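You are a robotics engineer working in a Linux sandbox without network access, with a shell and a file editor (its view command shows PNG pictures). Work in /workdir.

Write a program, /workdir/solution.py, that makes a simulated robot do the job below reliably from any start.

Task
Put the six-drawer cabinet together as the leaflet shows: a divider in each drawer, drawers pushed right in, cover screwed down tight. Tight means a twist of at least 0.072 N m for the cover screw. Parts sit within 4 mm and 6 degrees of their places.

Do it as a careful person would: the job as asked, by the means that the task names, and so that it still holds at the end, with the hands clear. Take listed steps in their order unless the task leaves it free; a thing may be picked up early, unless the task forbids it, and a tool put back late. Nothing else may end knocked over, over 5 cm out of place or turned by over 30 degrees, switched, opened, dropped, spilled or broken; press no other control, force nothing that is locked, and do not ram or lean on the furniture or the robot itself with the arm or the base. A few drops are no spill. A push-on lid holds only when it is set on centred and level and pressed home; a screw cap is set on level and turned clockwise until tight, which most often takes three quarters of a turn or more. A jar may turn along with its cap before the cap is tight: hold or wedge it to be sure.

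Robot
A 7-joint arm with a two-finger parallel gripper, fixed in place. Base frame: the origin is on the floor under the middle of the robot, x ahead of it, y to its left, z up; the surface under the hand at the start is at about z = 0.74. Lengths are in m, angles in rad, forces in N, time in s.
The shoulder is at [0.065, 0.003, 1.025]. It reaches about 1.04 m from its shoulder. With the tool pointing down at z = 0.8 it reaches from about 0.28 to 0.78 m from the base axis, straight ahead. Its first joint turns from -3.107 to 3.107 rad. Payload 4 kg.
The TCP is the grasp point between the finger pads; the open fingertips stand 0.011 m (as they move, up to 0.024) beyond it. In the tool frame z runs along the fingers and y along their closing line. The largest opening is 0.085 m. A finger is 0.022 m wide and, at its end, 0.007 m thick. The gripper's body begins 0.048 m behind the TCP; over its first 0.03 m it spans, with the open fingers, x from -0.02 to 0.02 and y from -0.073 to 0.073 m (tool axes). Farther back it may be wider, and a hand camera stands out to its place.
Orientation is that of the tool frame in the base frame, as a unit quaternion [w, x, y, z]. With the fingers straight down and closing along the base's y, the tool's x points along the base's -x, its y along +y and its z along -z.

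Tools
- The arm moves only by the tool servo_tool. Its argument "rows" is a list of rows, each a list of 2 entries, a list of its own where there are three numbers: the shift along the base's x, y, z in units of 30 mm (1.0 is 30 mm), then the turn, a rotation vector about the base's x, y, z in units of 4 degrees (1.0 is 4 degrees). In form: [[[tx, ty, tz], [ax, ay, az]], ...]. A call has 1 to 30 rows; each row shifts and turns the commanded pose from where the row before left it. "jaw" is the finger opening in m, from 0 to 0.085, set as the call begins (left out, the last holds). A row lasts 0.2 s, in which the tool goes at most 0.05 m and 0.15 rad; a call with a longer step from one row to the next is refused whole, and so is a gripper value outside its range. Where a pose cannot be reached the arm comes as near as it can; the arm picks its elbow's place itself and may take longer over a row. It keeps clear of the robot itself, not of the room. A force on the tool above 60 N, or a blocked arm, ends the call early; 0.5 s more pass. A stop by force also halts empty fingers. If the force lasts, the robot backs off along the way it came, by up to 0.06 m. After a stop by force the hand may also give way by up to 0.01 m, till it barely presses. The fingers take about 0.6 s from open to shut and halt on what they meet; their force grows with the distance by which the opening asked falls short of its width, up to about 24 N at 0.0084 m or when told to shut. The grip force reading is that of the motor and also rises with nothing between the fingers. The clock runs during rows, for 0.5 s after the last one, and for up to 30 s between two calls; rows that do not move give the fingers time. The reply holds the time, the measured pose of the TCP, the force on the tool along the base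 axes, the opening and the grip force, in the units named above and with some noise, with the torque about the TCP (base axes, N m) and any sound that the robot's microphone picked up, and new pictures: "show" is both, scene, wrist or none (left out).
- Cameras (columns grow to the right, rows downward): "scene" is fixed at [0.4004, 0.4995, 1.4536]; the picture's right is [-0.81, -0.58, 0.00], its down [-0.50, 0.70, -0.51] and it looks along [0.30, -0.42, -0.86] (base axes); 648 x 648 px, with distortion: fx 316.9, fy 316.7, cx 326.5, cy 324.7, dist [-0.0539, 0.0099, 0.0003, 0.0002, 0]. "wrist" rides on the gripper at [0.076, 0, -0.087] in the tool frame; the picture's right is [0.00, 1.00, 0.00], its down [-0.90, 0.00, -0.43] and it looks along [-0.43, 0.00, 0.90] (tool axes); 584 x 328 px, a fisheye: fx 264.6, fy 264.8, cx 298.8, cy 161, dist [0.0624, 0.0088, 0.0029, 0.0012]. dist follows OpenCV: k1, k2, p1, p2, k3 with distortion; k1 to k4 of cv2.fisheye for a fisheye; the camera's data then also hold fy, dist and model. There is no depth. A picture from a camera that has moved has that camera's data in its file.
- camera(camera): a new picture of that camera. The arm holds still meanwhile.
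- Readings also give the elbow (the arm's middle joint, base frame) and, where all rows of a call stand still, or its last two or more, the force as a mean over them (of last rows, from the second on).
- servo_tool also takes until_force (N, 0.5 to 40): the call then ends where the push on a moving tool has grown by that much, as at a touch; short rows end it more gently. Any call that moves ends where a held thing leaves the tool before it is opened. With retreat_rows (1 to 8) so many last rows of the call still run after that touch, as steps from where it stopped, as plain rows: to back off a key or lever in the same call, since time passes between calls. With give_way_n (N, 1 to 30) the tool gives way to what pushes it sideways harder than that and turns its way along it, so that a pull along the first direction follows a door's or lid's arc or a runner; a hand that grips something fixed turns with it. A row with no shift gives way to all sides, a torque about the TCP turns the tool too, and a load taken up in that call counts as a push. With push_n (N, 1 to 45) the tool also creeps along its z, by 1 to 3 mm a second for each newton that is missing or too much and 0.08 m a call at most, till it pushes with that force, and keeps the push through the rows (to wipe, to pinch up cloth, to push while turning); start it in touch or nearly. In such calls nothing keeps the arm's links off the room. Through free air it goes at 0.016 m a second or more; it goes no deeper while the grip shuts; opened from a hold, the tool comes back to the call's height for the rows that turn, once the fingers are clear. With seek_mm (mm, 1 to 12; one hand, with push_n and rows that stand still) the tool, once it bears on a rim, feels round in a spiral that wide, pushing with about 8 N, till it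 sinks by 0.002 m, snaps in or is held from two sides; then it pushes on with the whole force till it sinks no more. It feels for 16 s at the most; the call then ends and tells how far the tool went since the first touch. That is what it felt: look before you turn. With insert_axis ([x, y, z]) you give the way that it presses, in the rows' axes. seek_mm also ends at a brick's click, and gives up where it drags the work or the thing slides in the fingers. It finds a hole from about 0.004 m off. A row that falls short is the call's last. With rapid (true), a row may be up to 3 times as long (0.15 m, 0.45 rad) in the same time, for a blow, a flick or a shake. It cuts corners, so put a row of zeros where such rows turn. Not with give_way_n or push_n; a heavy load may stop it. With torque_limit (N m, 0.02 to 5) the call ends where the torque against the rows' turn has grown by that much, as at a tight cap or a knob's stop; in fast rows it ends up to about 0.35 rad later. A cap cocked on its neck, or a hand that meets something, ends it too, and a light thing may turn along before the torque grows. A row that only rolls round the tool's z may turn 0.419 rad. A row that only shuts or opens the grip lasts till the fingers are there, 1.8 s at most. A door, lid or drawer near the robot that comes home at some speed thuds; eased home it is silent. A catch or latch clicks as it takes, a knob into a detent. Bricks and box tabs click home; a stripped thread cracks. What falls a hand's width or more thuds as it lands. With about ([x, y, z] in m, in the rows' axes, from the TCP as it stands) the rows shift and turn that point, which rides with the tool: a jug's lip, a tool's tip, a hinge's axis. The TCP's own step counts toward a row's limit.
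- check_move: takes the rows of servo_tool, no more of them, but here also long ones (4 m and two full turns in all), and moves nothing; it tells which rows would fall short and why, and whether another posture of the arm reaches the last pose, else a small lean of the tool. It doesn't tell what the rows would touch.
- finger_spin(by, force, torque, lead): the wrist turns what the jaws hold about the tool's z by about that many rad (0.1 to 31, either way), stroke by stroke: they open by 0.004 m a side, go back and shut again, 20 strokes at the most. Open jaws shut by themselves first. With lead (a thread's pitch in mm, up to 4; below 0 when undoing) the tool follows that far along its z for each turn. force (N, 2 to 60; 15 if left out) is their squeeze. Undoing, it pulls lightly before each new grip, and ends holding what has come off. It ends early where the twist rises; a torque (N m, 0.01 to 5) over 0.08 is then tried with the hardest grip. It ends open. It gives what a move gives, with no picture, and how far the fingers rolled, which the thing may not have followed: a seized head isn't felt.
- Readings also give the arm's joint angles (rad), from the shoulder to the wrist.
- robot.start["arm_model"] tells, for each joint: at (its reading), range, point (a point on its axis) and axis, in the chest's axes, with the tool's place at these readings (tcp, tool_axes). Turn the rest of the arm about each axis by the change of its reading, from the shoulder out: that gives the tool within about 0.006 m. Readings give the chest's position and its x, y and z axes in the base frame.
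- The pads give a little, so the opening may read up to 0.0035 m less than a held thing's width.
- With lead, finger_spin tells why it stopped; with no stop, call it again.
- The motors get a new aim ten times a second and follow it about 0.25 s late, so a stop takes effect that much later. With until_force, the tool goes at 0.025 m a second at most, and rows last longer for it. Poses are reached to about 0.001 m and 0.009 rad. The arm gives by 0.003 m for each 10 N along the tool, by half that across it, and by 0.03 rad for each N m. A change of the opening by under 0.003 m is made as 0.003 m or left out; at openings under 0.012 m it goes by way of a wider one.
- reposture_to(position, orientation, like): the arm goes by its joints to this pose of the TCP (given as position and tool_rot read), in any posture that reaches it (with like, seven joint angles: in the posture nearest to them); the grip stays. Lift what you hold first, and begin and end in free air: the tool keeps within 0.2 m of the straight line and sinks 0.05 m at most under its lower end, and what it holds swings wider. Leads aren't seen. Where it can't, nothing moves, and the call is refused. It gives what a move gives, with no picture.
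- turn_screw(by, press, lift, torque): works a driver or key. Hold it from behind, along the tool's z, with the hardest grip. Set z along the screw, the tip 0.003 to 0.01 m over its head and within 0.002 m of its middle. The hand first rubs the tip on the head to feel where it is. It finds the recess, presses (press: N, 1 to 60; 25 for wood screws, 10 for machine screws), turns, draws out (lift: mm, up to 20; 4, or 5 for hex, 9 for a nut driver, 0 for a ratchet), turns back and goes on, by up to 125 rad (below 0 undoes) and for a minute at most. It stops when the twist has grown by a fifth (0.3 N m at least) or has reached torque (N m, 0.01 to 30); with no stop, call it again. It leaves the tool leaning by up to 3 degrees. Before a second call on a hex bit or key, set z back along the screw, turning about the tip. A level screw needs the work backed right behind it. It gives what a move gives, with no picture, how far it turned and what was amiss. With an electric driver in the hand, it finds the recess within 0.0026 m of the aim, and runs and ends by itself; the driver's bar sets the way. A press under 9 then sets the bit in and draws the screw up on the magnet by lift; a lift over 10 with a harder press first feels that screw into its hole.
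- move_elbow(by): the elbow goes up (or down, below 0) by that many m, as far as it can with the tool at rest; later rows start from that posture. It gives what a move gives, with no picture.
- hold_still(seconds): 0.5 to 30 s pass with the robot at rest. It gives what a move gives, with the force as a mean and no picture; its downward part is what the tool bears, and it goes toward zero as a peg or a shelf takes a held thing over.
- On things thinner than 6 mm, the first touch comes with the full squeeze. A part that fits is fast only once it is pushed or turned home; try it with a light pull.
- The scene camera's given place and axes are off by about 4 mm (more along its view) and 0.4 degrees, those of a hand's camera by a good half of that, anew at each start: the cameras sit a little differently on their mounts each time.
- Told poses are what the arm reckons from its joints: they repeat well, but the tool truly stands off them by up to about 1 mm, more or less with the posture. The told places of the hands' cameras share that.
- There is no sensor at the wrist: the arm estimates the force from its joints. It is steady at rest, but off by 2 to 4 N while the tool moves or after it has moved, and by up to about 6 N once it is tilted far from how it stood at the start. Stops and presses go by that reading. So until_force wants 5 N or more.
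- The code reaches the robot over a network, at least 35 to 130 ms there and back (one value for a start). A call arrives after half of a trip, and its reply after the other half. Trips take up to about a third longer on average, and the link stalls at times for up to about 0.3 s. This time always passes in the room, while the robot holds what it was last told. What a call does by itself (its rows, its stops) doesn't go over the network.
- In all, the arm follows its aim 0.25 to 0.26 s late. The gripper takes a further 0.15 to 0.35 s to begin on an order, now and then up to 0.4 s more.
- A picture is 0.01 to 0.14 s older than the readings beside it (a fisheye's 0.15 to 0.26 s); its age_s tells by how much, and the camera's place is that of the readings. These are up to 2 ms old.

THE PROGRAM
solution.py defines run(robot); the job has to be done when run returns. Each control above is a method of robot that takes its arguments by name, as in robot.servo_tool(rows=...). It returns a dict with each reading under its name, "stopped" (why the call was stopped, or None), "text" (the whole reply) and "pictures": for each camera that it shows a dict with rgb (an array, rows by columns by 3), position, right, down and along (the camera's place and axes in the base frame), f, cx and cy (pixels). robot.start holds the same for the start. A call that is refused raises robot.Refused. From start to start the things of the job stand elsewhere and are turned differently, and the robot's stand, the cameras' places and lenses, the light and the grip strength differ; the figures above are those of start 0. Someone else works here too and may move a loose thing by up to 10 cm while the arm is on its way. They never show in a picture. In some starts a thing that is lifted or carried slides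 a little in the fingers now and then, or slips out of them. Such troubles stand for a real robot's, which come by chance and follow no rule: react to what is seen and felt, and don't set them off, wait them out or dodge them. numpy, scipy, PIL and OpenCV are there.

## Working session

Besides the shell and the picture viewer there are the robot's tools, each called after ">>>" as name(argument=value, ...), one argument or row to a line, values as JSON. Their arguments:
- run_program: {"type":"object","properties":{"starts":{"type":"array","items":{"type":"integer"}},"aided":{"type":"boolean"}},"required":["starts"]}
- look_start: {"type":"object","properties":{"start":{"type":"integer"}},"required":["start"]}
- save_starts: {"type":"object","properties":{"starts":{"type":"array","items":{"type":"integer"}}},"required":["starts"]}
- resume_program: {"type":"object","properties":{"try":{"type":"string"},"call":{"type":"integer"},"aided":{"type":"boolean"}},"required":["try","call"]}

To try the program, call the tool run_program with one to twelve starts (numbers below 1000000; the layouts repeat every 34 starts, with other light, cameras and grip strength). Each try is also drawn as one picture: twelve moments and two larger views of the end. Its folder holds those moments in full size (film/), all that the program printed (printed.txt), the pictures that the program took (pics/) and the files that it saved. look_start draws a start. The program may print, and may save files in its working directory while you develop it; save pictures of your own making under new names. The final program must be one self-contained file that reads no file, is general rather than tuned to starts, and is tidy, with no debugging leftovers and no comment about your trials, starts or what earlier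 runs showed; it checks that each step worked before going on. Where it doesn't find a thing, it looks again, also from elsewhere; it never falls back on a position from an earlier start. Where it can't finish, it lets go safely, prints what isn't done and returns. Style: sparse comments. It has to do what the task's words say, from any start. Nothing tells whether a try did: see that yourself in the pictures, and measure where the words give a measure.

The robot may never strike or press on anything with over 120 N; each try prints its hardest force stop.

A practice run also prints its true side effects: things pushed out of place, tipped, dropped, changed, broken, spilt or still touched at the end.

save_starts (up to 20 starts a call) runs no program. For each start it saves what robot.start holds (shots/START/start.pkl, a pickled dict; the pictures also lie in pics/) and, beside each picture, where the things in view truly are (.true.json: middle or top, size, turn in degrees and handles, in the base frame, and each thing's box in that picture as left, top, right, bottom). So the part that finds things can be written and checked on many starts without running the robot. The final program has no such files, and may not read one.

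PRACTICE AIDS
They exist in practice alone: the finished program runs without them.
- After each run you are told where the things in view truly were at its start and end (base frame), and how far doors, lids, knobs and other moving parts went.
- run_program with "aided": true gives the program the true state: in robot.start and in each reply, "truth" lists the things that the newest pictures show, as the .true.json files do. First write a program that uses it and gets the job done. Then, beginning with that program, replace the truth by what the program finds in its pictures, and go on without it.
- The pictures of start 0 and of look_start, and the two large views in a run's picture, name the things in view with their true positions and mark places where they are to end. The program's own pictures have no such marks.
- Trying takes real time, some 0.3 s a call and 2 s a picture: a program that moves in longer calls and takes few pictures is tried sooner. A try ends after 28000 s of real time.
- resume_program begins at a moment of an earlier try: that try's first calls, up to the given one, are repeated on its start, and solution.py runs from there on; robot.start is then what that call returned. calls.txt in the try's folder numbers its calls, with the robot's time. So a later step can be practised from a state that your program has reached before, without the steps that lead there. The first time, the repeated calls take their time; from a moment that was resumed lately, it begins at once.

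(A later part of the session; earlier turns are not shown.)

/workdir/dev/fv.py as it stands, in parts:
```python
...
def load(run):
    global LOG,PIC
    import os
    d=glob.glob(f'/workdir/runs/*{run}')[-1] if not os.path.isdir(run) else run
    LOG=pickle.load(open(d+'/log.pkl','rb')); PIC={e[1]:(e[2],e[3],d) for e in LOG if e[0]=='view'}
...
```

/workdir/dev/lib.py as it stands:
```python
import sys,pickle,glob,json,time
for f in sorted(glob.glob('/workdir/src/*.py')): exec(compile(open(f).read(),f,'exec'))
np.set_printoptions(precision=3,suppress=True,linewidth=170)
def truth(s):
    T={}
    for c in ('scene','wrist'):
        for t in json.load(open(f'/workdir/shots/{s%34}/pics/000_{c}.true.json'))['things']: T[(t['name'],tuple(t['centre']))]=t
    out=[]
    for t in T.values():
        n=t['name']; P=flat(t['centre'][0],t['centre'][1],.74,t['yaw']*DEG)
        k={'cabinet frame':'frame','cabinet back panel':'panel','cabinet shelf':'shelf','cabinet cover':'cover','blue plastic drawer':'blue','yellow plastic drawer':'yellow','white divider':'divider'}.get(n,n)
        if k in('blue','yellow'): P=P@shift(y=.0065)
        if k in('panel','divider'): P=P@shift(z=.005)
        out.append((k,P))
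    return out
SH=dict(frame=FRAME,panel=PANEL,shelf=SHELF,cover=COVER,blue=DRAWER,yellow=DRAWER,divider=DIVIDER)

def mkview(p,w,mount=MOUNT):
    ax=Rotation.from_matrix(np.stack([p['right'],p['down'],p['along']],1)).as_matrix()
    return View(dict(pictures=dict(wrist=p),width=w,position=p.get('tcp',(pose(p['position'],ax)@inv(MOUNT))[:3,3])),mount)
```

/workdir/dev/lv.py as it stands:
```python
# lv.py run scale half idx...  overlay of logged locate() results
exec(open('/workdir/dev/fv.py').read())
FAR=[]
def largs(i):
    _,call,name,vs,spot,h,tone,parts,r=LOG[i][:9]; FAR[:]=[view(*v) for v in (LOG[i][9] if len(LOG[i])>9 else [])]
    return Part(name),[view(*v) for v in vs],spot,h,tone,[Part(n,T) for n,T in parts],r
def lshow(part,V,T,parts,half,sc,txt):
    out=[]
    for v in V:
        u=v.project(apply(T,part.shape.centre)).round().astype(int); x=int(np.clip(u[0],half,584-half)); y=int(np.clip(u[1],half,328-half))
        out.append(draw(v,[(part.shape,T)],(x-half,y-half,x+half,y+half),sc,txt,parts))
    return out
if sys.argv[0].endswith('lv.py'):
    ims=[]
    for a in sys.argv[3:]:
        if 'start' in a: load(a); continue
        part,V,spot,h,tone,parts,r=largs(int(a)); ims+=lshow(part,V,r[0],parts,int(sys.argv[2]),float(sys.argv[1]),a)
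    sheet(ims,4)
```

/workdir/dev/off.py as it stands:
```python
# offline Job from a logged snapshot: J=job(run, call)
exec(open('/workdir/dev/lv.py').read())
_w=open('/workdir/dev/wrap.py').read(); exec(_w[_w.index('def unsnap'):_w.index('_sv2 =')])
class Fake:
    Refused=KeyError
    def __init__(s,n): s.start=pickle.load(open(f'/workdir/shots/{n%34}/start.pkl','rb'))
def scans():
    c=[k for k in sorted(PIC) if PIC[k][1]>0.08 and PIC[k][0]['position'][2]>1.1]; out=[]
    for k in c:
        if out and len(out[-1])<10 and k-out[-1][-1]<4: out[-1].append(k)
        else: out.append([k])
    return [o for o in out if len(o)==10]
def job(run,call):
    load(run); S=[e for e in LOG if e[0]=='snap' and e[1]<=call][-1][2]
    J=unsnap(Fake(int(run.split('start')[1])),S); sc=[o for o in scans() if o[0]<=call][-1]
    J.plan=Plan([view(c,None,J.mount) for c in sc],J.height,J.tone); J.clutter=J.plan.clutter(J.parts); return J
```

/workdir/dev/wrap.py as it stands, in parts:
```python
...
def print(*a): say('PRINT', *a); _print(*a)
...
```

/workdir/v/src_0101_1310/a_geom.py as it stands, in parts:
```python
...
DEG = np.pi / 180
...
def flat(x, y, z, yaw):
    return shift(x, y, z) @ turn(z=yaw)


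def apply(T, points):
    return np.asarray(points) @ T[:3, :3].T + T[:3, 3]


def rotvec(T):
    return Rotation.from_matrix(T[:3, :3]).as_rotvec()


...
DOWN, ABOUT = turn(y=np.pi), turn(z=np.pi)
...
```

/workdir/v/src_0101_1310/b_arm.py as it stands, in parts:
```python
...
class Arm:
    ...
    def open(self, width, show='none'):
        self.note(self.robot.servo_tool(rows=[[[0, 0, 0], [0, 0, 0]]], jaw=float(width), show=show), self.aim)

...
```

```bash
cd /workdir; cat > /tmp/t.py <<'EOF'
exec(open('/workdir/dev/off.py').read())
load('038_start25')
for e in LOG:
    if e[0]=='truth' and (24<e[1]<60 or 145<e[1]<185):
        d={t['name']:t for t in e[2]}
        if 'cabinet back panel' in d and 'cabinet frame' in d:
            p,f=d['cabinet back panel'],d['cabinet frame']
            if e[1]==27: print(p,f)
            k=[k for k in p if 'turn' in k][0]; m=[k for k in p if 'midd' in k][0]
            F=flat(*f[m],f[k]*DEG); print(e[1],(apply(inv(F),p[m])*1e3).round(1),p[k]-f[k],f[m],f[k])
for i in (82,87,106,112,146,419,424,447):
    e=LOG[i]; fr=[x for x in LOG[:i+2] if x[0]=='fit' and x[2]=='FRAME'][-1][8][0]; D=inv(fr)@e[8][0]; print(i,e[1],(D[:3,3]*1e3).round(1),(rotvec(D if D[0,0]>0 else D@ABOUT)/DEG).round(1))
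EOF
python /tmp/t.py; sed -n '/^ 176 /,/^ 190 /p' runs/038_start25/log.txt | cut -c1-120; cat dev/fv.py | head -40
```

```text
 176   362    fit 499 PANEL (-0.0 -0.1 -0.0 | 0.0 0.0 -0.2) 0.63/40
 176   362    end -1.8
 176   362    fit 500 FRAME (-0.1 -0.1 0.0 | 0.0 0.0 -0.0) 0.78/655
 177   364    fit 504 PANEL (-0.0 -0.0 -0.0 | -0.0 0.0 0.0) 0.64/42
 177   364    end -1.6
 177   364    fit 505 FRAME (0.1 -0.3 0.2 | 0.0 0.0 0.1) 0.83/589
 185   371    settle 0.63 -> 0.50 in 7
 187   373    fit 527 PANEL (-0.0 0.0 -0.0 | 0.0 0.0 -0.0) 0.63/43
 187   373    end -1.7
 189   378    fit 533 PANEL (0.0 0.1 0.0 | 0.0 -0.0 0.1) 0.67/28
 189   378 release frame
 191   381    fit 539 whole16 (0.2 -0.0 0.2 | 0.0 -0.0 -0.2) 0.75/737
 191   381    fit 540 FRAME (0.0 -0.3 -0.0 | -0.0 0.0 0.0) 0.77/631
 191   381    fit 541 PANEL (-0.7 0.6 0.0 | 0.0 -0.0 0.1) 0.94/125
 191   381   =>  back panel (-0.7 52.1 15.6 | 0.0 -0.0 0.1)
 191   381 take blue drawer w3 c0.00 None
 192   387    fit 546 DRAWER (-0.5 -1.1 -0.6 | -0.0 0.0 0.0) 0.84/344
 192   387    facing DRAWER 0.32
 195   392    HELD 554 DRAWER (-0.6 -0.1 -0.3 | 0.1 0.5 0.0) 0.76/268
 196   394 insert frame  
 197   399    HELD 560 DRAWER (0.1 -0.0 -0.1 | -0.0 0.1 0.2) 0.67/268
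 197   399    fit 561 whole16 (0.1 0.0 0.0 | 0.0 0.0 0.2) 0.75/260
 197   399    fit 562 FRAME (0.0 0.0 0.0 | -0.0 -0.0 0.0) 0.77/234
 198   402    HELD 566 DRAWER (-0.0 -0.1 0.0 | -0.1 -0.2 -0.1) 0.70/217
 198   402    fit 567 whole16 (-0.0 -0.4 0.3 | 0.0 -0.0 -0.1) 0.67/263
 198   402    fit 568 FRAME (0.0 -0.0 0.0 | -0.0 0.0 0.0) 0.64/227
 199   403    settle 0.42 -> 0.42 in 0
 201   406    HELD 576 DRAWER (-0.2 0.0 0.1 | -0.0 0.2 0.0) 0.61/167
 203   409    HELD 582 DRAWER (0.1 0.0 -0.0 | 0.0 -0.1 -0.1) 0.80/70
 204   410 release frame
 206   414    fit 590 whole26 (-0.1 0.2 -0.2 | -0.0 0.0 -0.1) 0.74/612
 206   414    fit 591 FRAME (-0.0 0.0 -0.0 | -0.0 -0.0 0.0) 0.79/365
 206   414    fit 592 DRAWER (0.3 0.1 0.0 | 0.0 0.0 -0.2) 0.68/187
 206   414   =>  blue drawer (-56.7 -0.2 15.6 | 0.0 0.0 -0.2)
 206   414 take blue drawer w3 c0.00 None
 207   419    fit 597 DRAWER (-0.3 -1.4 -0.1 | -0.0 0.0 -0.0) 0.82/342
 207   419    facing DRAWER 0.35
 210   423    HELD 605 DRAWER (-0.4 -0.1 0.1 | 0.1 -0.0 -0.2) 0.76/267
 211   425 insert frame  
 212   430    HELD 611 DRAWER (-0.1 0.0 -0.0 | -0.1 0.6 0.0) 0.73/268
 212   430    fit 612 whole26 (-0.0 -0.1 -0.2 | 0.0 0.0 0.1) 0.73/788
 212   430    fit 613 FRAME (-0.0 0.1 0.0 | -0.0 0.0 0.1) 0.81/375
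 213   433    HELD 617 DRAWER (0.1 0.0 -0.1 | 0.0 -0.2 -0.0) 0.71/269
 213   433    fit 618 whole26 (-0.2 -0.1 0.1 | 0.0 -0.0 -0.1) 0.69/799
 213   433    fit 619 FRAME (-0.0 -0.1 0.0 | -0.0 0.0 0.0) 0.77/356
 215   435    settle 0.78 -> 0.48 in 1
 217   438    HELD 629 DRAWER (0.0 0.0 -0.1 | 0.1 -0.1 -0.0) 0.66/230
 219   441    HELD 635 DRAWER (-0.0 -0.1 0.2 | -0.1 0.1 0.1) 0.72/218
 220   443 release frame
 222   446    fit 643 whole36 (0.4 -0.0 -0.1 | -0.0 -0.0 -0.0) 0.71/593
 222   446    fit 644 FRAME (-0.0 0.0 -0.0 | -0.0 0.0 -0.0) 0.82/479
 222   446    fit 645 DRAWER (0.0 -0.1 -0.0 | -0.0 -0.0 -0.4) 0.65/288
 222   446   =>  blue drawer (0.0 -0.4 15.6 | -0.0 -0.0 -0.4)
 222   446 take blue drawer w3 c0.00 None
 223   451    fit 650 DRAWER (-0.2 -0.8 -0.2 | 0.0 -0.0 -0.1) 0.84/344
 223   451    facing DRAWER 0.33
 226   455 release 
 227   456   MISHAP in take the blue drawer is not taken
 227   456 recover 
 240   487 hunt blue drawer
 246   516 LOCATE 713 blue drawer spot [736.0, 410.0, 759.0] at [731.5, 413.6, 754.8] up [0.01, 0.0, 1.0] merit 0.61 5s
 246   516    fit 714 DRAWER (-0.0 0.1 0.0 | -0.0 -0.0 0.0) 0.60/1051
 246   516 found frame 0.67(486,81,-162) cover 0.77(428,-190,83) yello 0.75(474,419,-78) yello 0.76(630,326,-90) yello 0
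 258   552 found frame 0.72(486,81,-162) cover 0.86(428,-190,82) blue  0.73(738,413,-104) yello 0.73(475,418,-78) yello 
 258   552 fetch blue drawer 
 258   552 transfer blue drawer 0 w52 c0.12 (0, 300, 0) 
 258   552 take blue drawer w52 c0.12 (0, 300, 0)
 260   569    fit 756 DRAWER (0.2 -0.2 0.1 | 0.0 -0.0 -0.2) 0.83/354
 260   569    facing DRAWER 0.36
 263   574    HELD 764 DRAWER (-0.7 -0.2 -0.1 | 0.0 -0.1 -0.0) 0.71/231
 264   576 set_down 
 265   579    HELD 770 DRAWER (-0.0 0.0 0.1 | -0.0 0.5 0.0) 0.70/231
 267   583 release 
 269   586    fit 780 DRAWER (0.8 0.3 -0.5 | 0.0 -0.0 0.1) 0.87/354
 269   586 take blue drawer w3 c0.00 None
 270   592    fit 784 DRAWER (-0.7 -0.1 -0.2 | 0.0 0.0 0.1) 0.85/347
 270   592    facing DRAWER 0.36
 273   596    HELD 792 DRAWER (-0.6 -0.0 -0.4 | 0.0 -0.1 -0.2) 0.81/267
 274   598 insert frame  
 275   603    HELD 798 DRAWER (-0.1 -0.2 0.3 | -0.3 0.4 -0.1) 0.69/268
 275   603    fit 799 whole36 (-0.4 -0.6 -0.1 | -0.0 0.0 -0.1) 0.73/795
 275   603    fit 800 FRAME (0.0 -0.1 -0.0 | 0.0 0.0 0.1) 0.85/263
 276   606    HELD 804 DRAWER (0.1 0.2 -0.1 | 0.1 -0.4 0.0) 0.73/268
 276   606    fit 805 whole36 (-0.1 -0.1 0.4 | -0.0 0.0 -0.2) 0.68/823
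 276   606    fit 806 FRAME (-0.0 -0.1 -0.0 | 0.0 -0.0 0.0) 0.80/289
 279   609    settle 0.57 -> 0.34 in 2
 281   612    HELD 818 DRAWER (0.2 0.0 -0.2 | 0.1 0.0 0.1) 0.70/228
 283   615    HELD 824 DRAWER (-0.2 -0.1 0.1 | -0.1 0.6 -0.0) 0.60/218
 284   616 release frame
 286   619    fit 832 whole46 (0.1 0.2 -0.4 | 0.0 -0.0 -0.0) 0.68/615
 286   619    fit 833 FRAME (0.1 0.1 -0.0 | -0.0 0.0 0.2) 0.82/381
 286   619    fit 834 DRAWER (-0.4 -0.6 -0.0 | -0.0 0.0 -0.1) 0.63/276
 286   619   =>  blue drawer (56.6 -0.9 15.6 | -0.0 0.0 -0.1)
 286   619 take divider w3 c0.00 None
 287   624    fit 839 whole15 (-0.4 -0.6 0.5 | -0.0 0.0 -0.0) 0.81/471
 287   624    fit 840 RACK (0.0 0.0 0.0 | -0.0 -0.0 -0.0) 0.80/542
 287   624    fit 841 DIVIDER (0.0 -0.1 -0.0 | 0.0 0.0 -0.2) 0.86/66
 290   629    fit 849 DIVIDER (-0.0 -0.1 -0.0 | 0.0 0.0 0.0) 0.79/42
 291   631 insert blue drawer  
 292   635    fit 855 DIVIDER (-0.0 -0.0 -0.0 | -0.0 -0.0 0.0) 0.79/42
 292   635    end 1.4
 292   635    fit 856 whole46 (-0.1 0.3 0.1 | 0.0 0.0 -0.1) 0.72/652
 292   635    fit 857 DRAWER (-0.1 -0.3 -0.0 | 0.0 -0.0 -0.0) 0.73/217
 293   639    fit 861 DIVIDER (-0.0 -0.0 -0.0 | 0.0 -0.0 -0.0) 0.66/23
 293   639    fit 862 whole46 (0.5 -0.3 0.1 | 0.0 0.0 0.1) 0.69/385
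 293   639    fit 863 DRAWER (0.2 -0.1 -0.0 | 0.0 -0.0 -0.0) 0.74/138
 297   642    settle 0.65 -> 0.50 in 3
 299   644    fit 877 DIVIDER (-0.0 -0.0 -0.0 | -0.0 -0.0 -0.0) 0.98/13
 301   647    fit 883 DIVIDER (-0.0 0.0 -0.0 | 0.0 -0.0 -0.0) 0.87/7
 301   647 release blue drawer
 303   650    fit 889 whole47 (-0.4 0.1 -0.3 | -0.0 0.0 0.0) 0.75/547
 303   650    fit 890 DRAWER (-0.1 -0.1 -0.0 | 0.0 0.0 -0.0) 0.70/174
 303   650    fit 891 DIVIDER (-1.6 0.1 -0.0 | -0.0 -0.0 -0.0) 0.95/30
 303   650   =>  divider (-58.3 -0.6 18.9 | 0.0 -0.0 -0.3)
 303   650 take divider w3 c0.00 None
 304   655    fit 896 whole14 (-0.3 -0.3 0.3 | -0.0 0.0 0.1) 0.81/471
 304   655    fit 897 RACK (-0.0 -0.2 0.0 | -0.0 -0.0 -0.0) 0.82/584
 304   655    fit 898 DIVIDER (0.3 0.3 -0.0 | -0.0 -0.0 -0.2) 0.82/66
 307   660    fit 906 DIVIDER (0.0 -0.1 0.0 | 0.0 -0.0 0.0) 0.63/44
 308   662 insert blue drawer  
 309   666    fit 912 DIVIDER (0.0 0.0 0.0 | -0.0 -0.0 -0.1) 0.73/47
 309   666    end 0.8
 309   666    fit 913 whole47 (0.1 -0.1 -0.1 | -0.0 0.0 -0.1) 0.76/655
 309   666    fit 914 DRAWER (0.3 -0.1 -0.0 | -0.0 0.0 -0.1) 0.70/313
 310   670    fit 918 DIVIDER (-0.0 0.0 0.0 | -0.0 0.0 -0.1) 0.77/47
 310   670    fit 919 whole47 (-0.1 -0.2 0.2 | -0.0 0.0 -0.0) 0.73/532
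 310   670    fit 920 DRAWER (-0.0 -0.2 -0.0 | 0.0 0.0 0.1) 0.70/258
 311   670    settle 0.15 -> 0.15 in 0
 313   673    fit 928 DIVIDER (0.0 0.0 0.0 | -0.0 0.0 -0.0) 0.81/38
 315   676    fit 934 DIVIDER (-0.0 0.0 -0.0 | 0.0 0.0 0.0) 0.77/22
 315   676 release blue drawer
 317   679    fit 940 whole48 (0.1 0.3 -0.3 | 0.0 0.0 0.0) 0.76/614
 317   679    fit 941 DRAWER (-0.1 -0.0 -0.0 | 0.0 0.0 -0.2) 0.70/292
 317   679    fit 942 DIVIDER (-0.2 0.2 -0.0 | 0.0 -0.0 -0.2) 0.97/53
 317   679   =>  divider (0.0 -0.5 18.9 | 0.0 0.0 -0.7)
 317   679 take divider w3 c0.00 None
 318   684    fit 947 whole13 (0.1 0.4 0.4 | -0.0 0.0 0.0) 0.83/864
 318   684    fit 948 RACK (0.0 -0.1 0.0 | -0.0 -0.0 -0.0) 0.85/588
 318   684    fit 949 DIVIDER (0.1 0.2 -0.0 | -0.0 -0.0 -0.2) 0.78/66
 321   689    fit 957 DIVIDER (0.0 -0.1 0.0 | 0.0 -0.0 0.0) 0.62/42
 322   691 insert blue drawer  
 323   695    fit 963 DIVIDER (0.0 -0.0 0.0 | -0.0 -0.0 0.0) 0.64/42
 323   695    end 0.8
 323   695    fit 964 whole48 (0.1 -0.1 0.1 | 0.0 0.0 0.0) 0.78/648
 323   695    fit 965 DRAWER (-0.0 -0.2 0.0 | 0.0 -0.0 0.2) 0.73/311
 324   698    fit 969 DIVIDER (0.0 -0.0 0.0 | -0.0 -0.0 0.0) 0.66/42
 324   698    fit 970 whole48 (-0.0 -0.0 0.2 | -0.0 0.0 -0.0) 0.74/522
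 324   698    fit 971 DRAWER (0.2 -0.0 -0.0 | 0.0 0.0 -0.2) 0.67/228
 325   699    settle 0.53 -> 0.53 in 0
 327   702    fit 979 DIVIDER (0.0 -0.0 0.0 | 0.0 -0.0 -0.0) 0.77/33
 328   704   touch row 6: z57.3
 329   705    fit 985 DIVIDER (-0.0 0.0 -0.0 | 0.0 0.0 0.0) 0.58/20
 329   705 release blue drawer
 331   708    fit 991 whole49 (0.0 -0.1 0.1 | -0.0 0.0 -0.1) 0.73/612
 331   708    fit 992 DRAWER (0.0 -0.1 -0.0 | 0.0 0.0 -0.1) 0.68/281
 331   708    fit 993 DIVIDER (-0.4 0.3 0.0 | 0.0 -0.0 0.0) 0.91/47
 331   708   =>  divider (56.4 -0.9 18.9 | 0.0 0.0 -0.2)
 331   708 inspect 
 334   722    fit 1002 whole49 (-0.4 -0.7 0.0 | 0.0 0.0 0.1) 0.71/661
 334   722    fit 1003 FRAME (-0.0 -0.2 -0.0 | -0.0 -0.0 0.1) 0.79/837
 334   722    fit 1004 DRAWER (-0.2 0.2 -0.0 | -0.0 -0.0 0.1) 0.64/641
 334   722    fit 1005 DIVIDER (-1.3 -0.2 0.0 | 0.0 -0.0 0.0) 0.85/122
 334   722    fit 1006 DRAWER (-0.6 0.2 0.0 | -0.0 0.0 0.5) 0.65/687
 334   722    fit 1007 DIVIDER (0.9 -0.1 0.0 | 0.0 0.0 -0.1) 0.75/112
 334   722    fit 1008 DRAWER (-0.4 0.1 0.0 | -0.0 0.0 -0.0) 0.60/578
 334   722    fit 1009 DIVIDER (0.8 -0.0 0.0 | 0.0 0.0 -0.0) 0.72/108
 334   722 take shelf w60 c0.00 None
 335   729    fit 1014 SHELF (-1.3 0.3 0.1 | -0.0 -0.0 0.2) 0.77/706
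 338   734    HELD 1022 SHELF (0.4 -0.1 -0.3 | 0.0 0.2 0.0) 0.74/545
 339   736 insert frame  
 340   740    HELD 1028 SHELF (-0.0 -0.0 -0.2 | 0.0 0.1 0.1) 0.77/545
 340   740    fit 1029 whole49 (0.2 0.1 0.2 | -0.0 -0.0 -0.0) 0.69/562
 340   740    fit 1030 FRAME (-0.4 0.0 -0.0 | -0.0 -0.0 0.0) 0.74/358
 341   743    HELD 1034 SHELF (-0.0 -0.0 0.0 | -0.0 -0.0 -0.0) 0.74/545
 341   743    fit 1035 whole49 (-0.0 0.2 0.3 | -0.0 -0.0 -0.0) 0.72/492
 341   743    fit 1036 FRAME (-0.0 0.1 -0.0 | 0.0 -0.0 0.0) 0.78/334
 344   746    settle 0.60 -> 0.41 in 2
 346   749    HELD 1048 SHELF (0.0 -0.0 0.0 | -0.0 0.0 0.0) 0.82/546
 348   752    HELD 1054 SHELF (0.0 -0.0 -0.1 | -0.0 0.0 0.0) 0.83/340
 348   752 release frame
 350   756    fit 1060 whole54 (0.2 -0.1 -0.3 | -0.0 -0.0 -0.0) 0.80/558
 350   756    fit 1061 FRAME (0.1 0.0 -0.0 | 0.0 0.0 0.0) 0.86/481
 350   756    fit 1062 SHELF (-0.2 0.2 0.0 | 0.0 0.0 -0.1) 0.83/509
 350   756   =>  shelf (-0.2 -2.3 49.8 | 0.0 0.0 -0.1)
 350   756 take yellow drawer w3 c0.00 None
 352   765    fit 1069 DRAWER (-0.3 -0.6 -0.7 | -0.0 0.0 0.1) 0.86/366
 352   765    facing DRAWER 0.39
 355   769    HELD 1077 DRAWER (-0.7 -0.1 -0.1 | -0.1 -0.0 -0.2) 0.76/268
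 356   771 insert shelf  
 357   776    HELD 1083 DRAWER (-0.1 -0.0 0.2 | -0.2 0.3 0.1) 0.72/268
 357   776    fit 1084 whole54 (-0.4 0.4 0.0 | 0.0 -0.0 0.3) 0.73/369
 357   776    fit 1085 SHELF (0.3 -0.5 -0.0 | -0.0 -0.0 -0.1) 0.86/108
 358   779    HELD 1089 DRAWER (-0.1 -0.1 0.1 | -0.1 0.1 -0.1) 0.74/268
 358   779    fit 1090 whole54 (0.4 0.0 0.1 | 0.0 0.0 -0.1) 0.79/373
 358   779    fit 1091 SHELF (0.1 0.0 -0.0 | -0.0 0.0 0.1) 0.82/116
 359   780    settle 0.26 -> 0.26 in 0
 361   782    HELD 1099 DRAWER (0.1 0.1 0.1 | -0.0 -0.2 0.1) 0.73/229
 363   786    HELD 1105 DRAWER (-0.0 -0.1 0.1 | -0.1 0.1 -0.1) 0.75/213
 364   787 release shelf
 366   790    fit 1113 whole64 (-0.1 0.2 -0.6 | 0.0 0.0 -0.3) 0.78/870
 366   790    fit 1114 SHELF (-0.1 0.2 -0.0 | -0.0 -0.0 0.1) 0.80/224
 366   790    fit 1115 DRAWER (0.1 -0.0 -0.0 | 0.0 0.0 -0.1) 0.80/312
 366   790   =>  yellow drawer (-56.7 -0.6 53.3 | -0.0 0.0 -0.2)
 366   790 take yellow drawer w3 c0.00 None
 367   795    fit 1120 DRAWER (-0.1 -0.8 -0.2 | 0.0 -0.0 0.2) 0.83/366
 367   795    facing DRAWER 0.37
 370   800    HELD 1128 DRAWER (0.2 -0.3 -0.3 | 0.1 -0.1 -0.0) 0.77/268
 371   802 insert shelf  
 372   806    HELD 1134 DRAWER (-0.4 0.1 0.2 | -0.1 0.5 -0.1) 0.78/268
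 372   806    fit 1135 whole64 (0.2 0.2 -0.0 | 0.0 0.0 0.1) 0.81/418
 372   806    fit 1136 SHELF (0.0 -0.1 -0.0 | 0.0 -0.0 0.2) 0.89/260
 373   809    HELD 1140 DRAWER (-0.0 -0.0 0.1 | -0.1 -0.1 -0.0) 0.79/268
 373   809    fit 1141 whole64 (-0.3 -0.2 0.2 | 0.0 0.0 -0.1) 0.73/428
 373   809    fit 1142 SHELF (0.0 -0.2 -0.0 | 0.0 -0.0 0.0) 0.86/254
 380   815    settle 0.79 -> 0.53 in 6
 382   817    HELD 1162 DRAWER (-0.1 -0.1 0.2 | -0.1 -0.1 -0.1) 0.77/231
 384   820    HELD 1168 DRAWER (0.0 0.2 0.2 | 0.0 -0.5 0.2) 0.78/220
 385   822 release shelf
 387   825    fit 1176 whole74 (0.5 -0.1 -0.3 | 0.0 -0.0 -0.0) 0.75/635
 387   825    fit 1177 SHELF (0.0 0.0 -0.0 | -0.0 0.0 -0.1) 0.92/352
 387   825    fit 1178 DRAWER (0.0 -0.8 -0.0 | 0.0 0.0 -0.0) 0.77/292
 387   825   =>  yellow drawer (0.3 -1.6 53.3 | -0.0 0.0 0.0)
 399   852 found frame 0.74(487,81,-162) cover 0.89(428,-190,82) yello 0.75(640,513,93) rack 0.81(477,240,-89) stand 0.8
 399   852 fetch yellow drawer 
 399   852 transfer yellow drawer 0 w3 c0.09 (5, 165, 1) 
 399   852 take yellow drawer w3 c0.09 (5, 165, 1)
 401   871    fit 1220 DRAWER (0.2 -0.6 -0.6 | -0.0 -0.0 0.2) 0.77/348
 401   871    facing DRAWER 0.42
 404   876    HELD 1228 DRAWER (-0.2 0.1 0.2 | -0.1 0.0 -0.0) 0.84/254
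 405   878 set_down 
 406   881    HELD 1234 DRAWER (-0.1 0.0 0.1 | 0.0 0.1 0.0) 0.84/254
 408   885 release 
 410   888    fit 1244 DRAWER (-0.7 0.0 -0.4 | -0.0 0.0 -0.5) 0.81/349
 410   888 take yellow drawer w3 c0.00 None
 412   898    fit 1250 DRAWER (0.5 -0.1 -0.1 | -0.0 0.0 -0.1) 0.87/348
 412   898    facing DRAWER 0.29
 415   902    HELD 1258 DRAWER (-0.9 0.0 -0.4 | -0.3 0.3 0.0) 0.83/267
 416   904 insert shelf  
 417   906   ! servo_tool z158 stopped in row 9: the held thing left the tool; the commande 
 417   906   MISHAP in insert the yellow drawer has slipped out
 417   906 recover 
 428   932 hunt yellow drawer
 432   954 LOCATE 1308 yellow drawer spot [544.0, 330.0, 765.0] at [554.5, 340.2, 754.0] up [0.0, 0.01, 1.0] merit 0.71 
 432   954    fit 1309 DRAWER (0.1 -0.1 -0.0 | 0.0 0.0 -0.2) 0.65/1460
 432   954 found frame 0.73(487,81,-162) cover 0.84(429,-190,82) rack 0.81(477,240,-89) stand 0.75(548,-180,91)
 432   954 take yellow drawer w3 c0.00 None
 434   970    fit 1316 DRAWER (-0.0 0.3 -0.3 | -0.0 -0.0 0.0) 0.74/342
 434   970    facing DRAWER 0.27
 437   974    HELD 1324 DRAWER (-0.5 -0.1 -0.1 | -0.3 0.3 -0.2) 0.76/268
 438   976 insert shelf  
 439   980    HELD 1330 DRAWER (-0.2 -0.1 0.5 | 0.0 0.1 -0.2) 0.72/268
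 439   980    fit 1331 whole74 (-0.4 -0.8 0.3 | 0.0 0.0 -0.3) 0.79/843
< truncated lines 253-341 >
...0.4 | -0.0 0.0 -0.0) 0.77/603
 502  1104    fit 1553 DRAWER (0.7 -0.0 -0.0 | 0.0 0.0 0.0) 0.79/278
 502  1104    fit 1554 DIVIDER (0.6 0.2 -0.0 | 0.0 0.0 -0.0) 0.90/45
 502  1104   =>  divider (58.8 0.1 56.6 | 0.0 -0.0 -0.3)
 502  1104 inspect 
 505  1118    fit 1563 whole87 (-0.6 -1.4 -0.4 | -0.0 0.0 -0.2) 0.68/800
 505  1118    fit 1564 FRAME (0.7 -0.8 0.0 | -0.0 -0.0 0.5) 0.90/520
 505  1118    fit 1565 DRAWER (-0.7 0.4 0.0 | -0.0 -0.0 -0.5) 0.64/654
 505  1118    fit 1566 DIVIDER (0.1 0.0 0.0 | 0.0 0.0 0.0) 0.67/100
 505  1118    fit 1567 DRAWER (-1.9 -0.0 0.0 | -0.0 -0.0 -0.2) 0.65/599
 505  1118    fit 1568 DIVIDER (-0.1 0.0 0.0 | 0.0 0.0 -0.2) 0.64/113
 505  1118    fit 1569 DRAWER (-0.6 -0.1 0.0 | -0.0 0.0 -0.4) 0.66/623
 505  1118    fit 1570 DIVIDER (-0.3 -0.2 0.0 | 0.0 0.0 0.1) 0.64/108
 505  1118 take cover w12 c0.00 None
 507  1128    fit 1577 COVER (-1.0 -0.9 -0.2 | -0.0 0.0 0.0) 0.94/234
 510  1133    HELD 1585 COVER (-0.4 -0.4 -0.1 | 0.5 0.2 0.0) 0.93/136
 511  1134 insert frame  
 512  1138    HELD 1591 COVER (-0.0 0.0 0.1 | 0.1 -0.0 0.1) 0.93/136
 512  1138    fit 1592 whole87 (1.3 0.4 0.1 | -0.0 0.0 -0.1) 0.75/635
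 512  1138    fit 1593 FRAME (0.3 0.0 0.0 | 0.0 -0.0 0.0) 0.86/281
 513  1144    HELD 1597 COVER (0.1 0.1 0.0 | 0.0 0.0 -0.0) 0.96/136
 524  1152    settle 1.07 -> 0.67 in 10
 526  1155    HELD 1625 COVER (-0.0 0.1 -0.1 | -0.2 0.0 -0.1) 0.93/137
 528  1157    HELD 1631 COVER (-0.0 -0.0 -0.0 | -0.0 0.0 -0.0) 0.94/136
 528  1157 release frame
 530  1160    fit 1637 whole90 (0.2 -0.0 -1.1 | 0.0 -0.0 -0.2) 0.95/229
 530  1160    fit 1638 FRAME (-0.0 0.0 0.0 | -0.0 0.0 -0.0) 0.00/0
 530  1160    fit 1639 COVER (-0.0 -0.0 -0.0 | 0.0 0.0 -0.0) 0.95/229
 530  1160   =>  cover (-0.0 -0.0 86.0 | 0.0 0.0 -0.0)
 530  1160 screw_in cover 
 530  1160 find_screw
 533  1174    fit 1649 RACK (-0.0 -0.5 0.6 | -0.0 0.0 0.1) 0.85/629
 533  1174    fit 1650 SCREW (-0.2 -0.0 0.0 | 0.0 0.0 -0.0) 0.26/81
 533  1174    fit 1651 SCREW (-0.7 -0.4 -0.0 | 0.0 -0.0 -0.0) 0.24/78
 545  1203 found frame 0.71(487,81,-162) rack 0.79(476,240,-89) stand 0.83(548,-180,91)
 545  1203 specks table [(6.6, 0.728, 0.078), (6.3, 0.592, -0.366), (5.4, 0.648, 0.058), (3.4, 0.628, 0.238), (3.1, 0.62
 545  1203 specks teal []
 545  1203 specks wood [(3.8, 0.46, 0.27), (3.5, 0.492, 0.254), (3.5, 0.424, 0.258), (3.4, 0.424, 0.238), (3.3, 0.492, 0
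 545  1203 specks wood [(2.7, 0.544, -0.11), (2.3, 0.548, -0.218), (2.3, 0.544, -0.146)]
 548  1228    lying [0.7254, 0.0765] 0 0.74
 548  1228    fit 1695 SCREW (0.6 0.8 0.0 | -0.0 0.0 -0.7) 0.70/108
 548  1228    fit 1696 SCREW (3.0 -3.9 -0.0 | 0.0 0.0 0.0) 0.35/110
 548  1228 fetch screw 
 548  1228 transfer screw 0 w17 c0.54 (1, 165, 0) 
 548  1228 take screw w17 c0.54 (1, 165, 0)
 551  1252    lying [0.7264, 0.0765] 0 0.73
 551  1252    fit 1704 SCREW (0.7 0.4 0.0 | 0.0 0.0 -0.9) 0.69/54
 551  1252    fit 1705 SCREW (0.2 0.5 0.0 | 0.0 0.0 -0.7) 0.70/53
 551  1252    fit 1706 SCREW (0.2 0.5 0.0 | 0.0 0.0 -0.7) 0.70/53
 553  1256    fit 1712 SCREW (0.2 -0.2 0.0 | -0.0 -0.0 0.3) 0.62/56
 554  1257    settle 0.03 -> 0.03 in 0
 557  1261 set_down 
 561  1277 release 
 563  1280    lying [0.699, 0.0696] -70 0.83
 563  1280    fit 1736 SCREW (0.2 0.6 -0.0 | -0.0 0.0 0.4) 0.62/54
 563  1280    fit 1737 SCREW (-1.0 0.9 -0.0 | -0.0 -0.0 0.5) 0.72/53
 563  1280    fit 1738 SCREW (-1.0 0.9 -0.0 | -0.0 -0.0 0.5) 0.72/53
 563  1280 fetch screw 
 563  1280 transfer screw 0 w8 c0.33 (0, 150, 0) 
 563  1280 take screw w8 c0.33 (0, 150, 0)
 564  1291    lying [0.698, 0.0716] -70 0.75
 564  1291    fit 1742 SCREW (-0.0 0.1 -0.0 | 0.0 0.0 0.6) 0.70/53
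 564  1291    fit 1743 SCREW (-0.1 -0.8 0.0 | 0.0 0.0 0.8) 0.68/53
 564  1291    fit 1744 SCREW (-0.0 0.1 -0.0 | 0.0 0.0 0.6) 0.70/53
 566  1294    fit 1750 SCREW (1.0 -0.1 0.0 | 0.0 -0.0 -1.0) 0.53/52
 569  1297    settle 1.22 -> 0.50 in 2
 572  1301 set_down 
 575  1308 release 
 577  1311    lying [0.681, 0.1106] -85 0.76
 577  1311    fit 1776 SCREW (0.3 0.0 -0.0 | 0.0 0.0 1.8) 0.76/53
 577  1311    fit 1777 SCREW (-0.2 -0.3 0.0 | 0.0 -0.0 -0.8) 0.76/53
 577  1311    fit 1778 SCREW (-0.2 -0.3 0.0 | 0.0 -0.0 -0.8) 0.76/53
 577  1311 take screw w8 c0.72 None
 578  1317    lying [0.6808, 0.1114] -80 0.81
 578  1317    fit 1782 SCREW (-0.2 1.2 0.0 | -0.0 0.0 1.2) 0.71/53
 578  1317    fit 1783 SCREW (-0.0 0.1 0.0 | -0.0 -0.0 -0.5) 0.73/53
 578  1317    fit 1784 SCREW (-0.0 0.1 0.0 | -0.0 -0.0 -0.5) 0.73/53
 580  1321    fit 1790 SCREW (-0.7 0.3 0.0 | -0.0 -0.0 -1.3) 0.70/55
 581  1322    settle 0.29 -> 0.29 in 0
 583  1324    fit 1798 SCREW (0.0 0.0 0.0 | -0.4 -0.8 0.0) 0.81/43
 584  1325 feel_in cover 
 585  1331    fit 1804 SCREW (0.1 -0.1 -0.0 | -0.1 -0.4 0.0) 0.79/43
 585  1331    fit 1805 whole90 (-0.4 -0.1 -0.1 | -0.0 0.0 -0.4) 0.60/340
 585  1331    fit 1806 COVER (-0.2 0.2 0.0 | -0.0 0.0 0.0) 0.72/190
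 587  1336   touch row 10 z125.1
 588  1337    fit 1814 whole90 (-0.0 0.3 0.0 | 0.0 0.0 -0.1) 0.60/285
 588  1337    fit 1815 COVER (-0.0 0.3 0.0 | -0.0 0.0 0.0) 0.59/135
 588  1337    fit 1816 SCREW (0.0 -0.0 0.0 | 0.3 -0.2 0.0) 0.79/43
 591  1340    settle 0.46 -> 0.21 in 2
 592  1343 release cover
 594  1345 tighten screw cover 
 595  1349    fit 1832 whole90 (-0.7 -0.0 0.2 | -0.0 0.0 0.3) 0.71/756
 595  1349    fit 1833 COVER (-0.2 0.0 0.0 | -0.0 -0.0 -0.1) 0.71/352
 596  1355    fit 1837 whole90 (1.0 -0.7 0.4 | -0.0 0.0 -0.0) 0.76/616
 596  1355    fit 1838 COVER (-0.0 -0.1 0.0 | 0.0 -0.0 0.0) 0.74/340
 596  1355    fit 1839 HEAD (-0.1 -0.9 1.2 | 0.0 -0.0 0.0) 0.73/48
 596  1355 head 8.2
 599  1358    settle 0.45 -> 0.32 in 1
 601  1420   ! finger_spin z119  fingers rolled: 14.992|strokes: 6
 604  1432    fit 1857 whole90 (-0.7 0.4 0.0 | -0.0 0.0 -0.1) 0.72/763
 604  1432    fit 1858 COVER (-0.1 0.1 -0.0 | -0.0 -0.0 -0.0) 0.76/353
 605  1438    fit 1862 whole90 (0.8 -0.6 -0.0 | -0.0 -0.0 -0.0) 0.78/618
 605  1438    fit 1863 COVER (-0.0 -0.1 -0.0 | 0.0 -0.0 0.0) 0.76/343
 605  1438    fit 1864 HEAD (-0.1 -0.0 -2.5 | 0.0 -0.0 0.0) 0.74/48
 605  1438 head 4.5
 615  1447    settle 0.88 -> 0.09 in 8
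 617  1514   ! finger_spin z116  fingers rolled: 14.992|strokes: 6
 620  1525    fit 1896 whole90 (-0.9 0.1 -0.1 | -0.0 -0.0 -0.1) 0.72/766
 620  1525    fit 1897 COVER (-0.1 0.0 -0.0 | -0.0 -0.0 -0.0) 0.72/357
 621  1532    fit 1901 whole90 (0.9 -0.8 -0.0 | -0.0 0.0 -0.0) 0.77/618
 621  1532    fit 1902 COVER (-0.0 -0.0 -0.0 | 0.0 -0.0 0.0) 0.75/340
 621  1532    fit 1903 HEAD (0.2 0.6 -5.1 | 0.0 0.0 0.0) 0.77/48
 621  1532 head 1.9
 632  1542    settle 0.78 -> 0.24 in 9
 634  1578   ! finger_spin z117  fingers rolled: 6.999|strokes: 4
 637  1586    fit 1937 whole90 (-0.8 0.8 0.1 | -0.0 0.0 0.0) 0.72/768
 637  1586    fit 1938 COVER (-0.0 0.0 0.0 | -0.0 -0.0 -0.0) 0.72/357
 638  1592    fit 1942 whole90 (0.9 -0.5 0.1 | -0.0 0.0 -0.1) 0.78/623
 638  1592    fit 1943 COVER (0.0 -0.1 0.0 | 0.0 -0.0 -0.0) 0.77/342
 638  1592    fit 1944 HEAD (-0.0 -0.7 -3.6 | 0.0 -0.0 -0.0) 0.77/48
 638  1592 head 3.4
 649  1602    settle 0.87 -> 0.25 in 9
 651  1643   ! finger_spin z116  fingers rolled: 6.999|strokes: 4
 652  1644 screw_in cover 
 652  1644 find_screw
 655  1657    fit 1982 RACK (0.1 -0.6 0.1 | -0.0 0.0 0.0) 0.85/633
 655  1657    fit 1983 SCREW (0.2 0.3 -0.0 | 0.0 -0.0 0.0) 0.27/81
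 655  1657    fit 1984 SCREW (-0.4 -0.6 -0.0 | 0.0 -0.0 0.0) 0.25/78
 666  1685 found frame 0.75(487,80,-163) rack 0.77(477,240,-89) stand 0.87(548,-180,91)
 666  1685 specks table [(6.2, 0.592, -0.366), (5.4, 0.648, 0.058), (4.9, 0.628, 0.242), (3.4, 0.628, 0.222), (3.0, 0.57
 666  1685 specks teal []
 666  1685 specks wood [(3.9, 0.46, 0.262), (3.6, 0.424, 0.258), (3.6, 0.556, 0.27), (3.5, 0.392, 0.218), (3.3, 0.46, 0.
 666  1685 specks wood [(2.7, 0.544, -0.11), (2.5, 0.548, -0.222), (2.3, 0.544, -0.142), (2.2, 0.544, -0.162), (1.9, 0.5
 669  1705    lying [0.5914, -0.364] -10 0.69
 669  1705    fit 2026 SCREW (0.5 -0.1 -0.0 | -0.0 0.0 0.7) 0.50/101
 669  1705    fit 2027 SCREW (-6.2 4.5 -0.0 | -0.0 -0.0 0.0) 0.34/83
 673  1724    lying [0.6495, 0.0595] 150 0.73
 673  1724    fit 2038 SCREW (0.3 0.3 -0.0 | 0.0 0.0 0.1) 0.63/103
 673  1724    fit 2039 SCREW (-6.8 1.0 0.0 | 0.0 0.0 0.0) 0.35/82
 673  1724 fetch screw 
 673  1724 transfer screw 0 w8 c0.24 (0, 180, 0) 
 673  1724 take screw w8 c0.24 (0, 180, 0)
 675  1741    lying [0.647, 0.06] -40 0.69
 675  1741    fit 2045 SCREW (0.1 -0.5 -0.0 | 0.0 -0.0 0.8) 0.65/52
 675  1741    fit 2046 SCREW (0.9 -0.1 -0.0 | 0.0 -0.0 -0.4) 0.64/54
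 675  1741    fit 2047 SCREW (0.1 -0.5 -0.0 | 0.0 -0.0 0.8) 0.65/52
 677  1745    fit 2053 SCREW (-0.4 0.4 0.0 | -0.0 0.0 -0.9) 0.71/54
 678  1746    settle 0.26 -> 0.26 in 0
 681  1750 set_down 
 684  1758 release 
 686  1760    lying [0.6805, 0.0699] 110 0.83
 686  1760    fit 2075 SCREW (0.6 -0.7 -0.0 | 0.0 -0.0 1.5) 0.70/52
 686  1760    fit 2076 SCREW (0.4 -0.9 -0.0 | 0.0 -0.0 0.5) 0.76/52
 686  1760    fit 2077 SCREW (0.4 -0.9 -0.0 | 0.0 -0.0 0.5) 0.76/52
 686  1760 take screw w8 c0.72 None
 687  1766    lying [0.6809, 0.068] 110 0.84
 687  1766    fit 2081 SCREW (-0.1 -1.4 0.0 | 0.0 0.0 -0.4) 0.67/53
 687  1766    fit 2082 SCREW (0.0 -0.7 0.0 | 0.0 0.0 -0.3) 0.68/53
 687  1766    fit 2083 SCREW (0.0 -0.7 0.0 | 0.0 0.0 -0.3) 0.68/53
 689  1769    fit 2089 SCREW (-0.2 0.6 -0.0 | 0.0 0.0 -0.7) 0.79/55
 690  1770    settle 0.19 -> 0.19 in 0
 692  1772    fit 2097 SCREW (-0.1 -0.0 0.0 | -0.1 -1.0 0.0) 0.67/43
 693  1774 feel_in cover 
 694  1780    fit 2103 SCREW (0.2 -0.2 0.0 | 0.1 -0.4 0.0) 0.80/44
 694  1780    fit 2104 whole90 (-0.1 -0.5 -0.1 | 0.0 -0.0 -0.2) 0.93/164
 694  1780    fit 2105 COVER (0.0 0.0 -0.0 | -0.0 0.0 0.0) 0.93/164
 696  1784   touch row 10 z124.6
 697  1785    fit 2113 whole90 (0.0 -0.2 -0.1 | 0.0 -0.0 0.0) 0.87/145
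 697  1785    fit 2114 COVER (0.0 0.0 -0.0 | -0.0 0.0 0.0) 0.87/145
 697  1785    fit 2115 SCREW (-0.0 0.1 0.0 | 0.1 -0.8 0.0) 0.76/43
 704  1791    settle 0.40 -> 0.15 in 6
 705  1794 release cover
 707  1796 tighten screw cover 
 708  1800    fit 2139 whole90 (-0.2 0.4 -0.2 | 0.0 0.0 0.0) 0.77/702
 708  1800    fit 2140 COVER (0.1 -0.0 -0.0 | -0.0 -0.0 -0.0) 0.80/362
 709  1806    fit 2144 whole90 (0.5 -0.4 -0.2 | -0.0 0.0 0.1) 0.76/669
 709  1806    fit 2145 COVER (0.2 -0.1 -0.0 | 0.0 -0.0 -0.1) 0.76/339
 709  1806    fit 2146 HEAD (0.1 -0.2 1.3 | 0.0 0.0 0.0) 0.78/48
 709  1806 head 8.3
 711  1809    settle 0.22 -> 0.22 in 0
 713  1871   ! finger_spin z117  fingers rolled: 14.992|strokes: 6
 716  1883    fit 2162 whole90 (-0.7 0.3 0.2 | 0.0 0.0 -0.0) 0.76/695
 716  1883    fit 2163 COVER (0.0 0.1 -0.0 | -0.0 -0.0 0.1) 0.81/359
 717  1889    fit 2167 whole90 (0.4 -0.2 -0.0 | -0.0 0.0 0.1) 0.78/669
 717  1889    fit 2168 COVER (0.1 -0.1 0.0 | -0.0 -0.0 -0.1) 0.74/338
 717  1889    fit 2169 HEAD (0.4 -0.4 -0.6 | 0.0 -0.0 0.0) 0.82/48
 717  1889 head 6.4
 722  1894    settle 0.95 -> 0.28 in 3
 724  1962   ! finger_spin z116  fingers rolled: 14.992|strokes: 6
 727  1973    fit 2191 whole90 (-1.0 -0.3 -0.2 | 0.0 0.0 -0.0) 0.73/736
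 727  1973    fit 2192 COVER (0.1 -0.0 -0.0 | -0.0 -0.0 0.1) 0.82/358
 728  1980    fit 2196 whole90 (0.4 0.1 0.2 | -0.0 -0.0 0.0) 0.76/671
 728  1980    fit 2197 COVER (0.0 -0.1 0.0 | 0.0 0.0 -0.0) 0.76/338
 728  1980    fit 2198 HEAD (-0.4 -0.6 -2.6 | 0.0 -0.0 -0.0) 0.86/48
 728  1980 head 4.4
 740  1990    settle 0.38 -> 0.77 in 10
 742  2062   ! finger_spin z116  fingers rolled: 14.992|strokes: 6
 745  2074    fit 2234 whole90 (-0.6 0.1 -0.1 | 0.0 0.0 -0.0) 0.74/730
 745  2074    fit 2235 COVER (0.1 0.0 -0.0 | -0.0 -0.0 0.0) 0.82/358
 746  2080    fit 2239 whole90 (0.7 -0.1 0.1 | -0.0 -0.0 0.0) 0.76/627
 746  2080    fit 2240 COVER (-0.0 -0.1 0.0 | -0.0 -0.0 -0.1) 0.76/339
 746  2080    fit 2241 HEAD (-0.5 -0.3 -3.7 | 0.0 0.0 -0.0) 0.86/48
 746  2080 head 3.3
 748  2083    settle 0.32 -> 0.32 in 0
 750  2123   ! finger_spin z116  fingers rolled: 6.999|strokes: 4
 753  2131    fit 2257 whole90 (-0.7 0.4 -0.2 | 0.0 0.0 0.0) 0.74/694
 753  2131    fit 2258 COVER (0.1 0.1 -0.0 | -0.0 -0.0 0.1) 0.80/361
 754  2137    fit 2262 whole90 (0.5 -0.3 0.1 | -0.0 -0.0 -0.0) 0.77/629
 754  2137    fit 2263 COVER (0.0 -0.1 0.0 | -0.0 0.0 -0.1) 0.77/340
 754  2137    fit 2264 HEAD (-0.4 -0.4 -3.6 | 0.0 -0.0 0.0) 0.85/48
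 754  2137 head 3.4
 756  2140    settle 0.35 -> 0.35 in 0
 758  2178   ! finger_spin z117  fingers rolled: 6.999|strokes: 4
 760  2184 PRINT The cabinet is assembled.
 760  2184 cpu 121 MB 423
# fv.py run scale cols box(x0,y0,x1,y1|auto|full) idx...   overlay logged fits (cN = plain picture of call N)
exec(open('/workdir/dev/lib.py').read())
def load(run):
    global LOG,PIC
    import os
    d=glob.glob(f'/workdir/runs/*{run}')[-1] if not os.path.isdir(run) else run
    LOG=pickle.load(open(d+'/log.pkl','rb')); PIC={e[1]:(e[2],e[3],d) for e in LOG if e[0]=='view'}
def view(call,cam=None,mount=MOUNT):
    p,w,d=PIC[call]; p=dict(p); f=sorted(glob.glob(d+'/pics/*_wrist.png'),key=lambda x:int(x.split('/')[-1].split('_')[0])); calls=sorted(PIC)
    best=[x for x in f if np.allclose(json.load(open(x[:-3]+'json'))['position'],p['position'],atol=6e-5)] if len(f)!=len(calls)+1 else [f[calls.index(call)+1]]
    p['rgb']=cv2.imread(best[0])[:,:,::-1].copy(); v=mkview(p,w,mount); v.call=call
    if cam is not None: v.camera=cam
    return v
class O:
    def __init__(s,n,T): s.shape=globals()[n]; s.pose=T
def args(i):
    _,call,n,T,vs,doubt,pivot,oth,r=LOG[i]
    if isinstance(n,str): sh=globals()[n]
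    else: sh=copy.copy(FRAME); sh.boxes,sh.points,sh.tangents=n
    return sh,T,[view(*v) for v in vs],doubt,pivot,[O(*o) for o in oth],r
def draw(v,items,box,sc,text='',others=()):
    x0,y0,x1,y1=box; im=v.image[y0:y1,x0:x1,::-1]; im=(im/np.percentile(im,99))**0.7
    im=cv2.resize(np.clip(im*255,0,255).astype(np.uint8),None,fx=sc,fy=sc,interpolation=cv2.INTER_CUBIC)
    for sh,T in items:
        e=Edges(v,sh,T,others,2); e.match(0.7); m=e.weights*np.exp(-np.linalg.norm(e.found-e.pixels,axis=1)**2)
        for u,k in zip(e.pixels,m): cv2.circle(im,tuple(np.round(((u-[x0,y0]+0.5)*sc-0.5)*16).astype(int)),14,(0,255,0) if k>.4 else (0,0,255),-1,cv2.LINE_AA,4)
    cv2.putText(im,text,(5,18),0,0.6,(0,0,255),2); return im
def sheet(ims,cols,out='/workdir/v/a.png'):
    while len(ims)%cols: ims.append(np.zeros_like(ims[0]))
    cv2.imwrite(out,np.vstack([np.hstack(ims[i:i+cols]) for i in range(0,len(ims),cols)]))
if __name__=='__main__' and sys.argv[0].endswith('fv.py'):
    load(sys.argv[1]); sc=float(sys.argv[2]); box=(0,0,584,328) if sys.argv[4]=='full' else tuple(map(int,sys.argv[4].split(','))); ims=[]
    for a in sys.argv[5:]:
        if a[0]=='c': ims.append(draw(view(int(a[1:])),[],box,sc,a))
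        else:
            A=[args(int(i)) for i in a.split('+')]; ims.append(draw(A[0][2][0],[(q[0],q[6][0]) for q in A],box,sc,a,A[0][5] if len(A)==1 else ()))
    sheet(ims,int(sys.argv[3]))Traceback (most recent call last):
  File "/tmp/t.py", line 9, in <module>
    k=[k for k in p if 'turn' in k][0]; m=[k for k in p if 'midd' in k][0]
      ~~~~~~~~~~~~~~~~~~~~~~~~~~~~~^^^
IndexError: list index out of range
```

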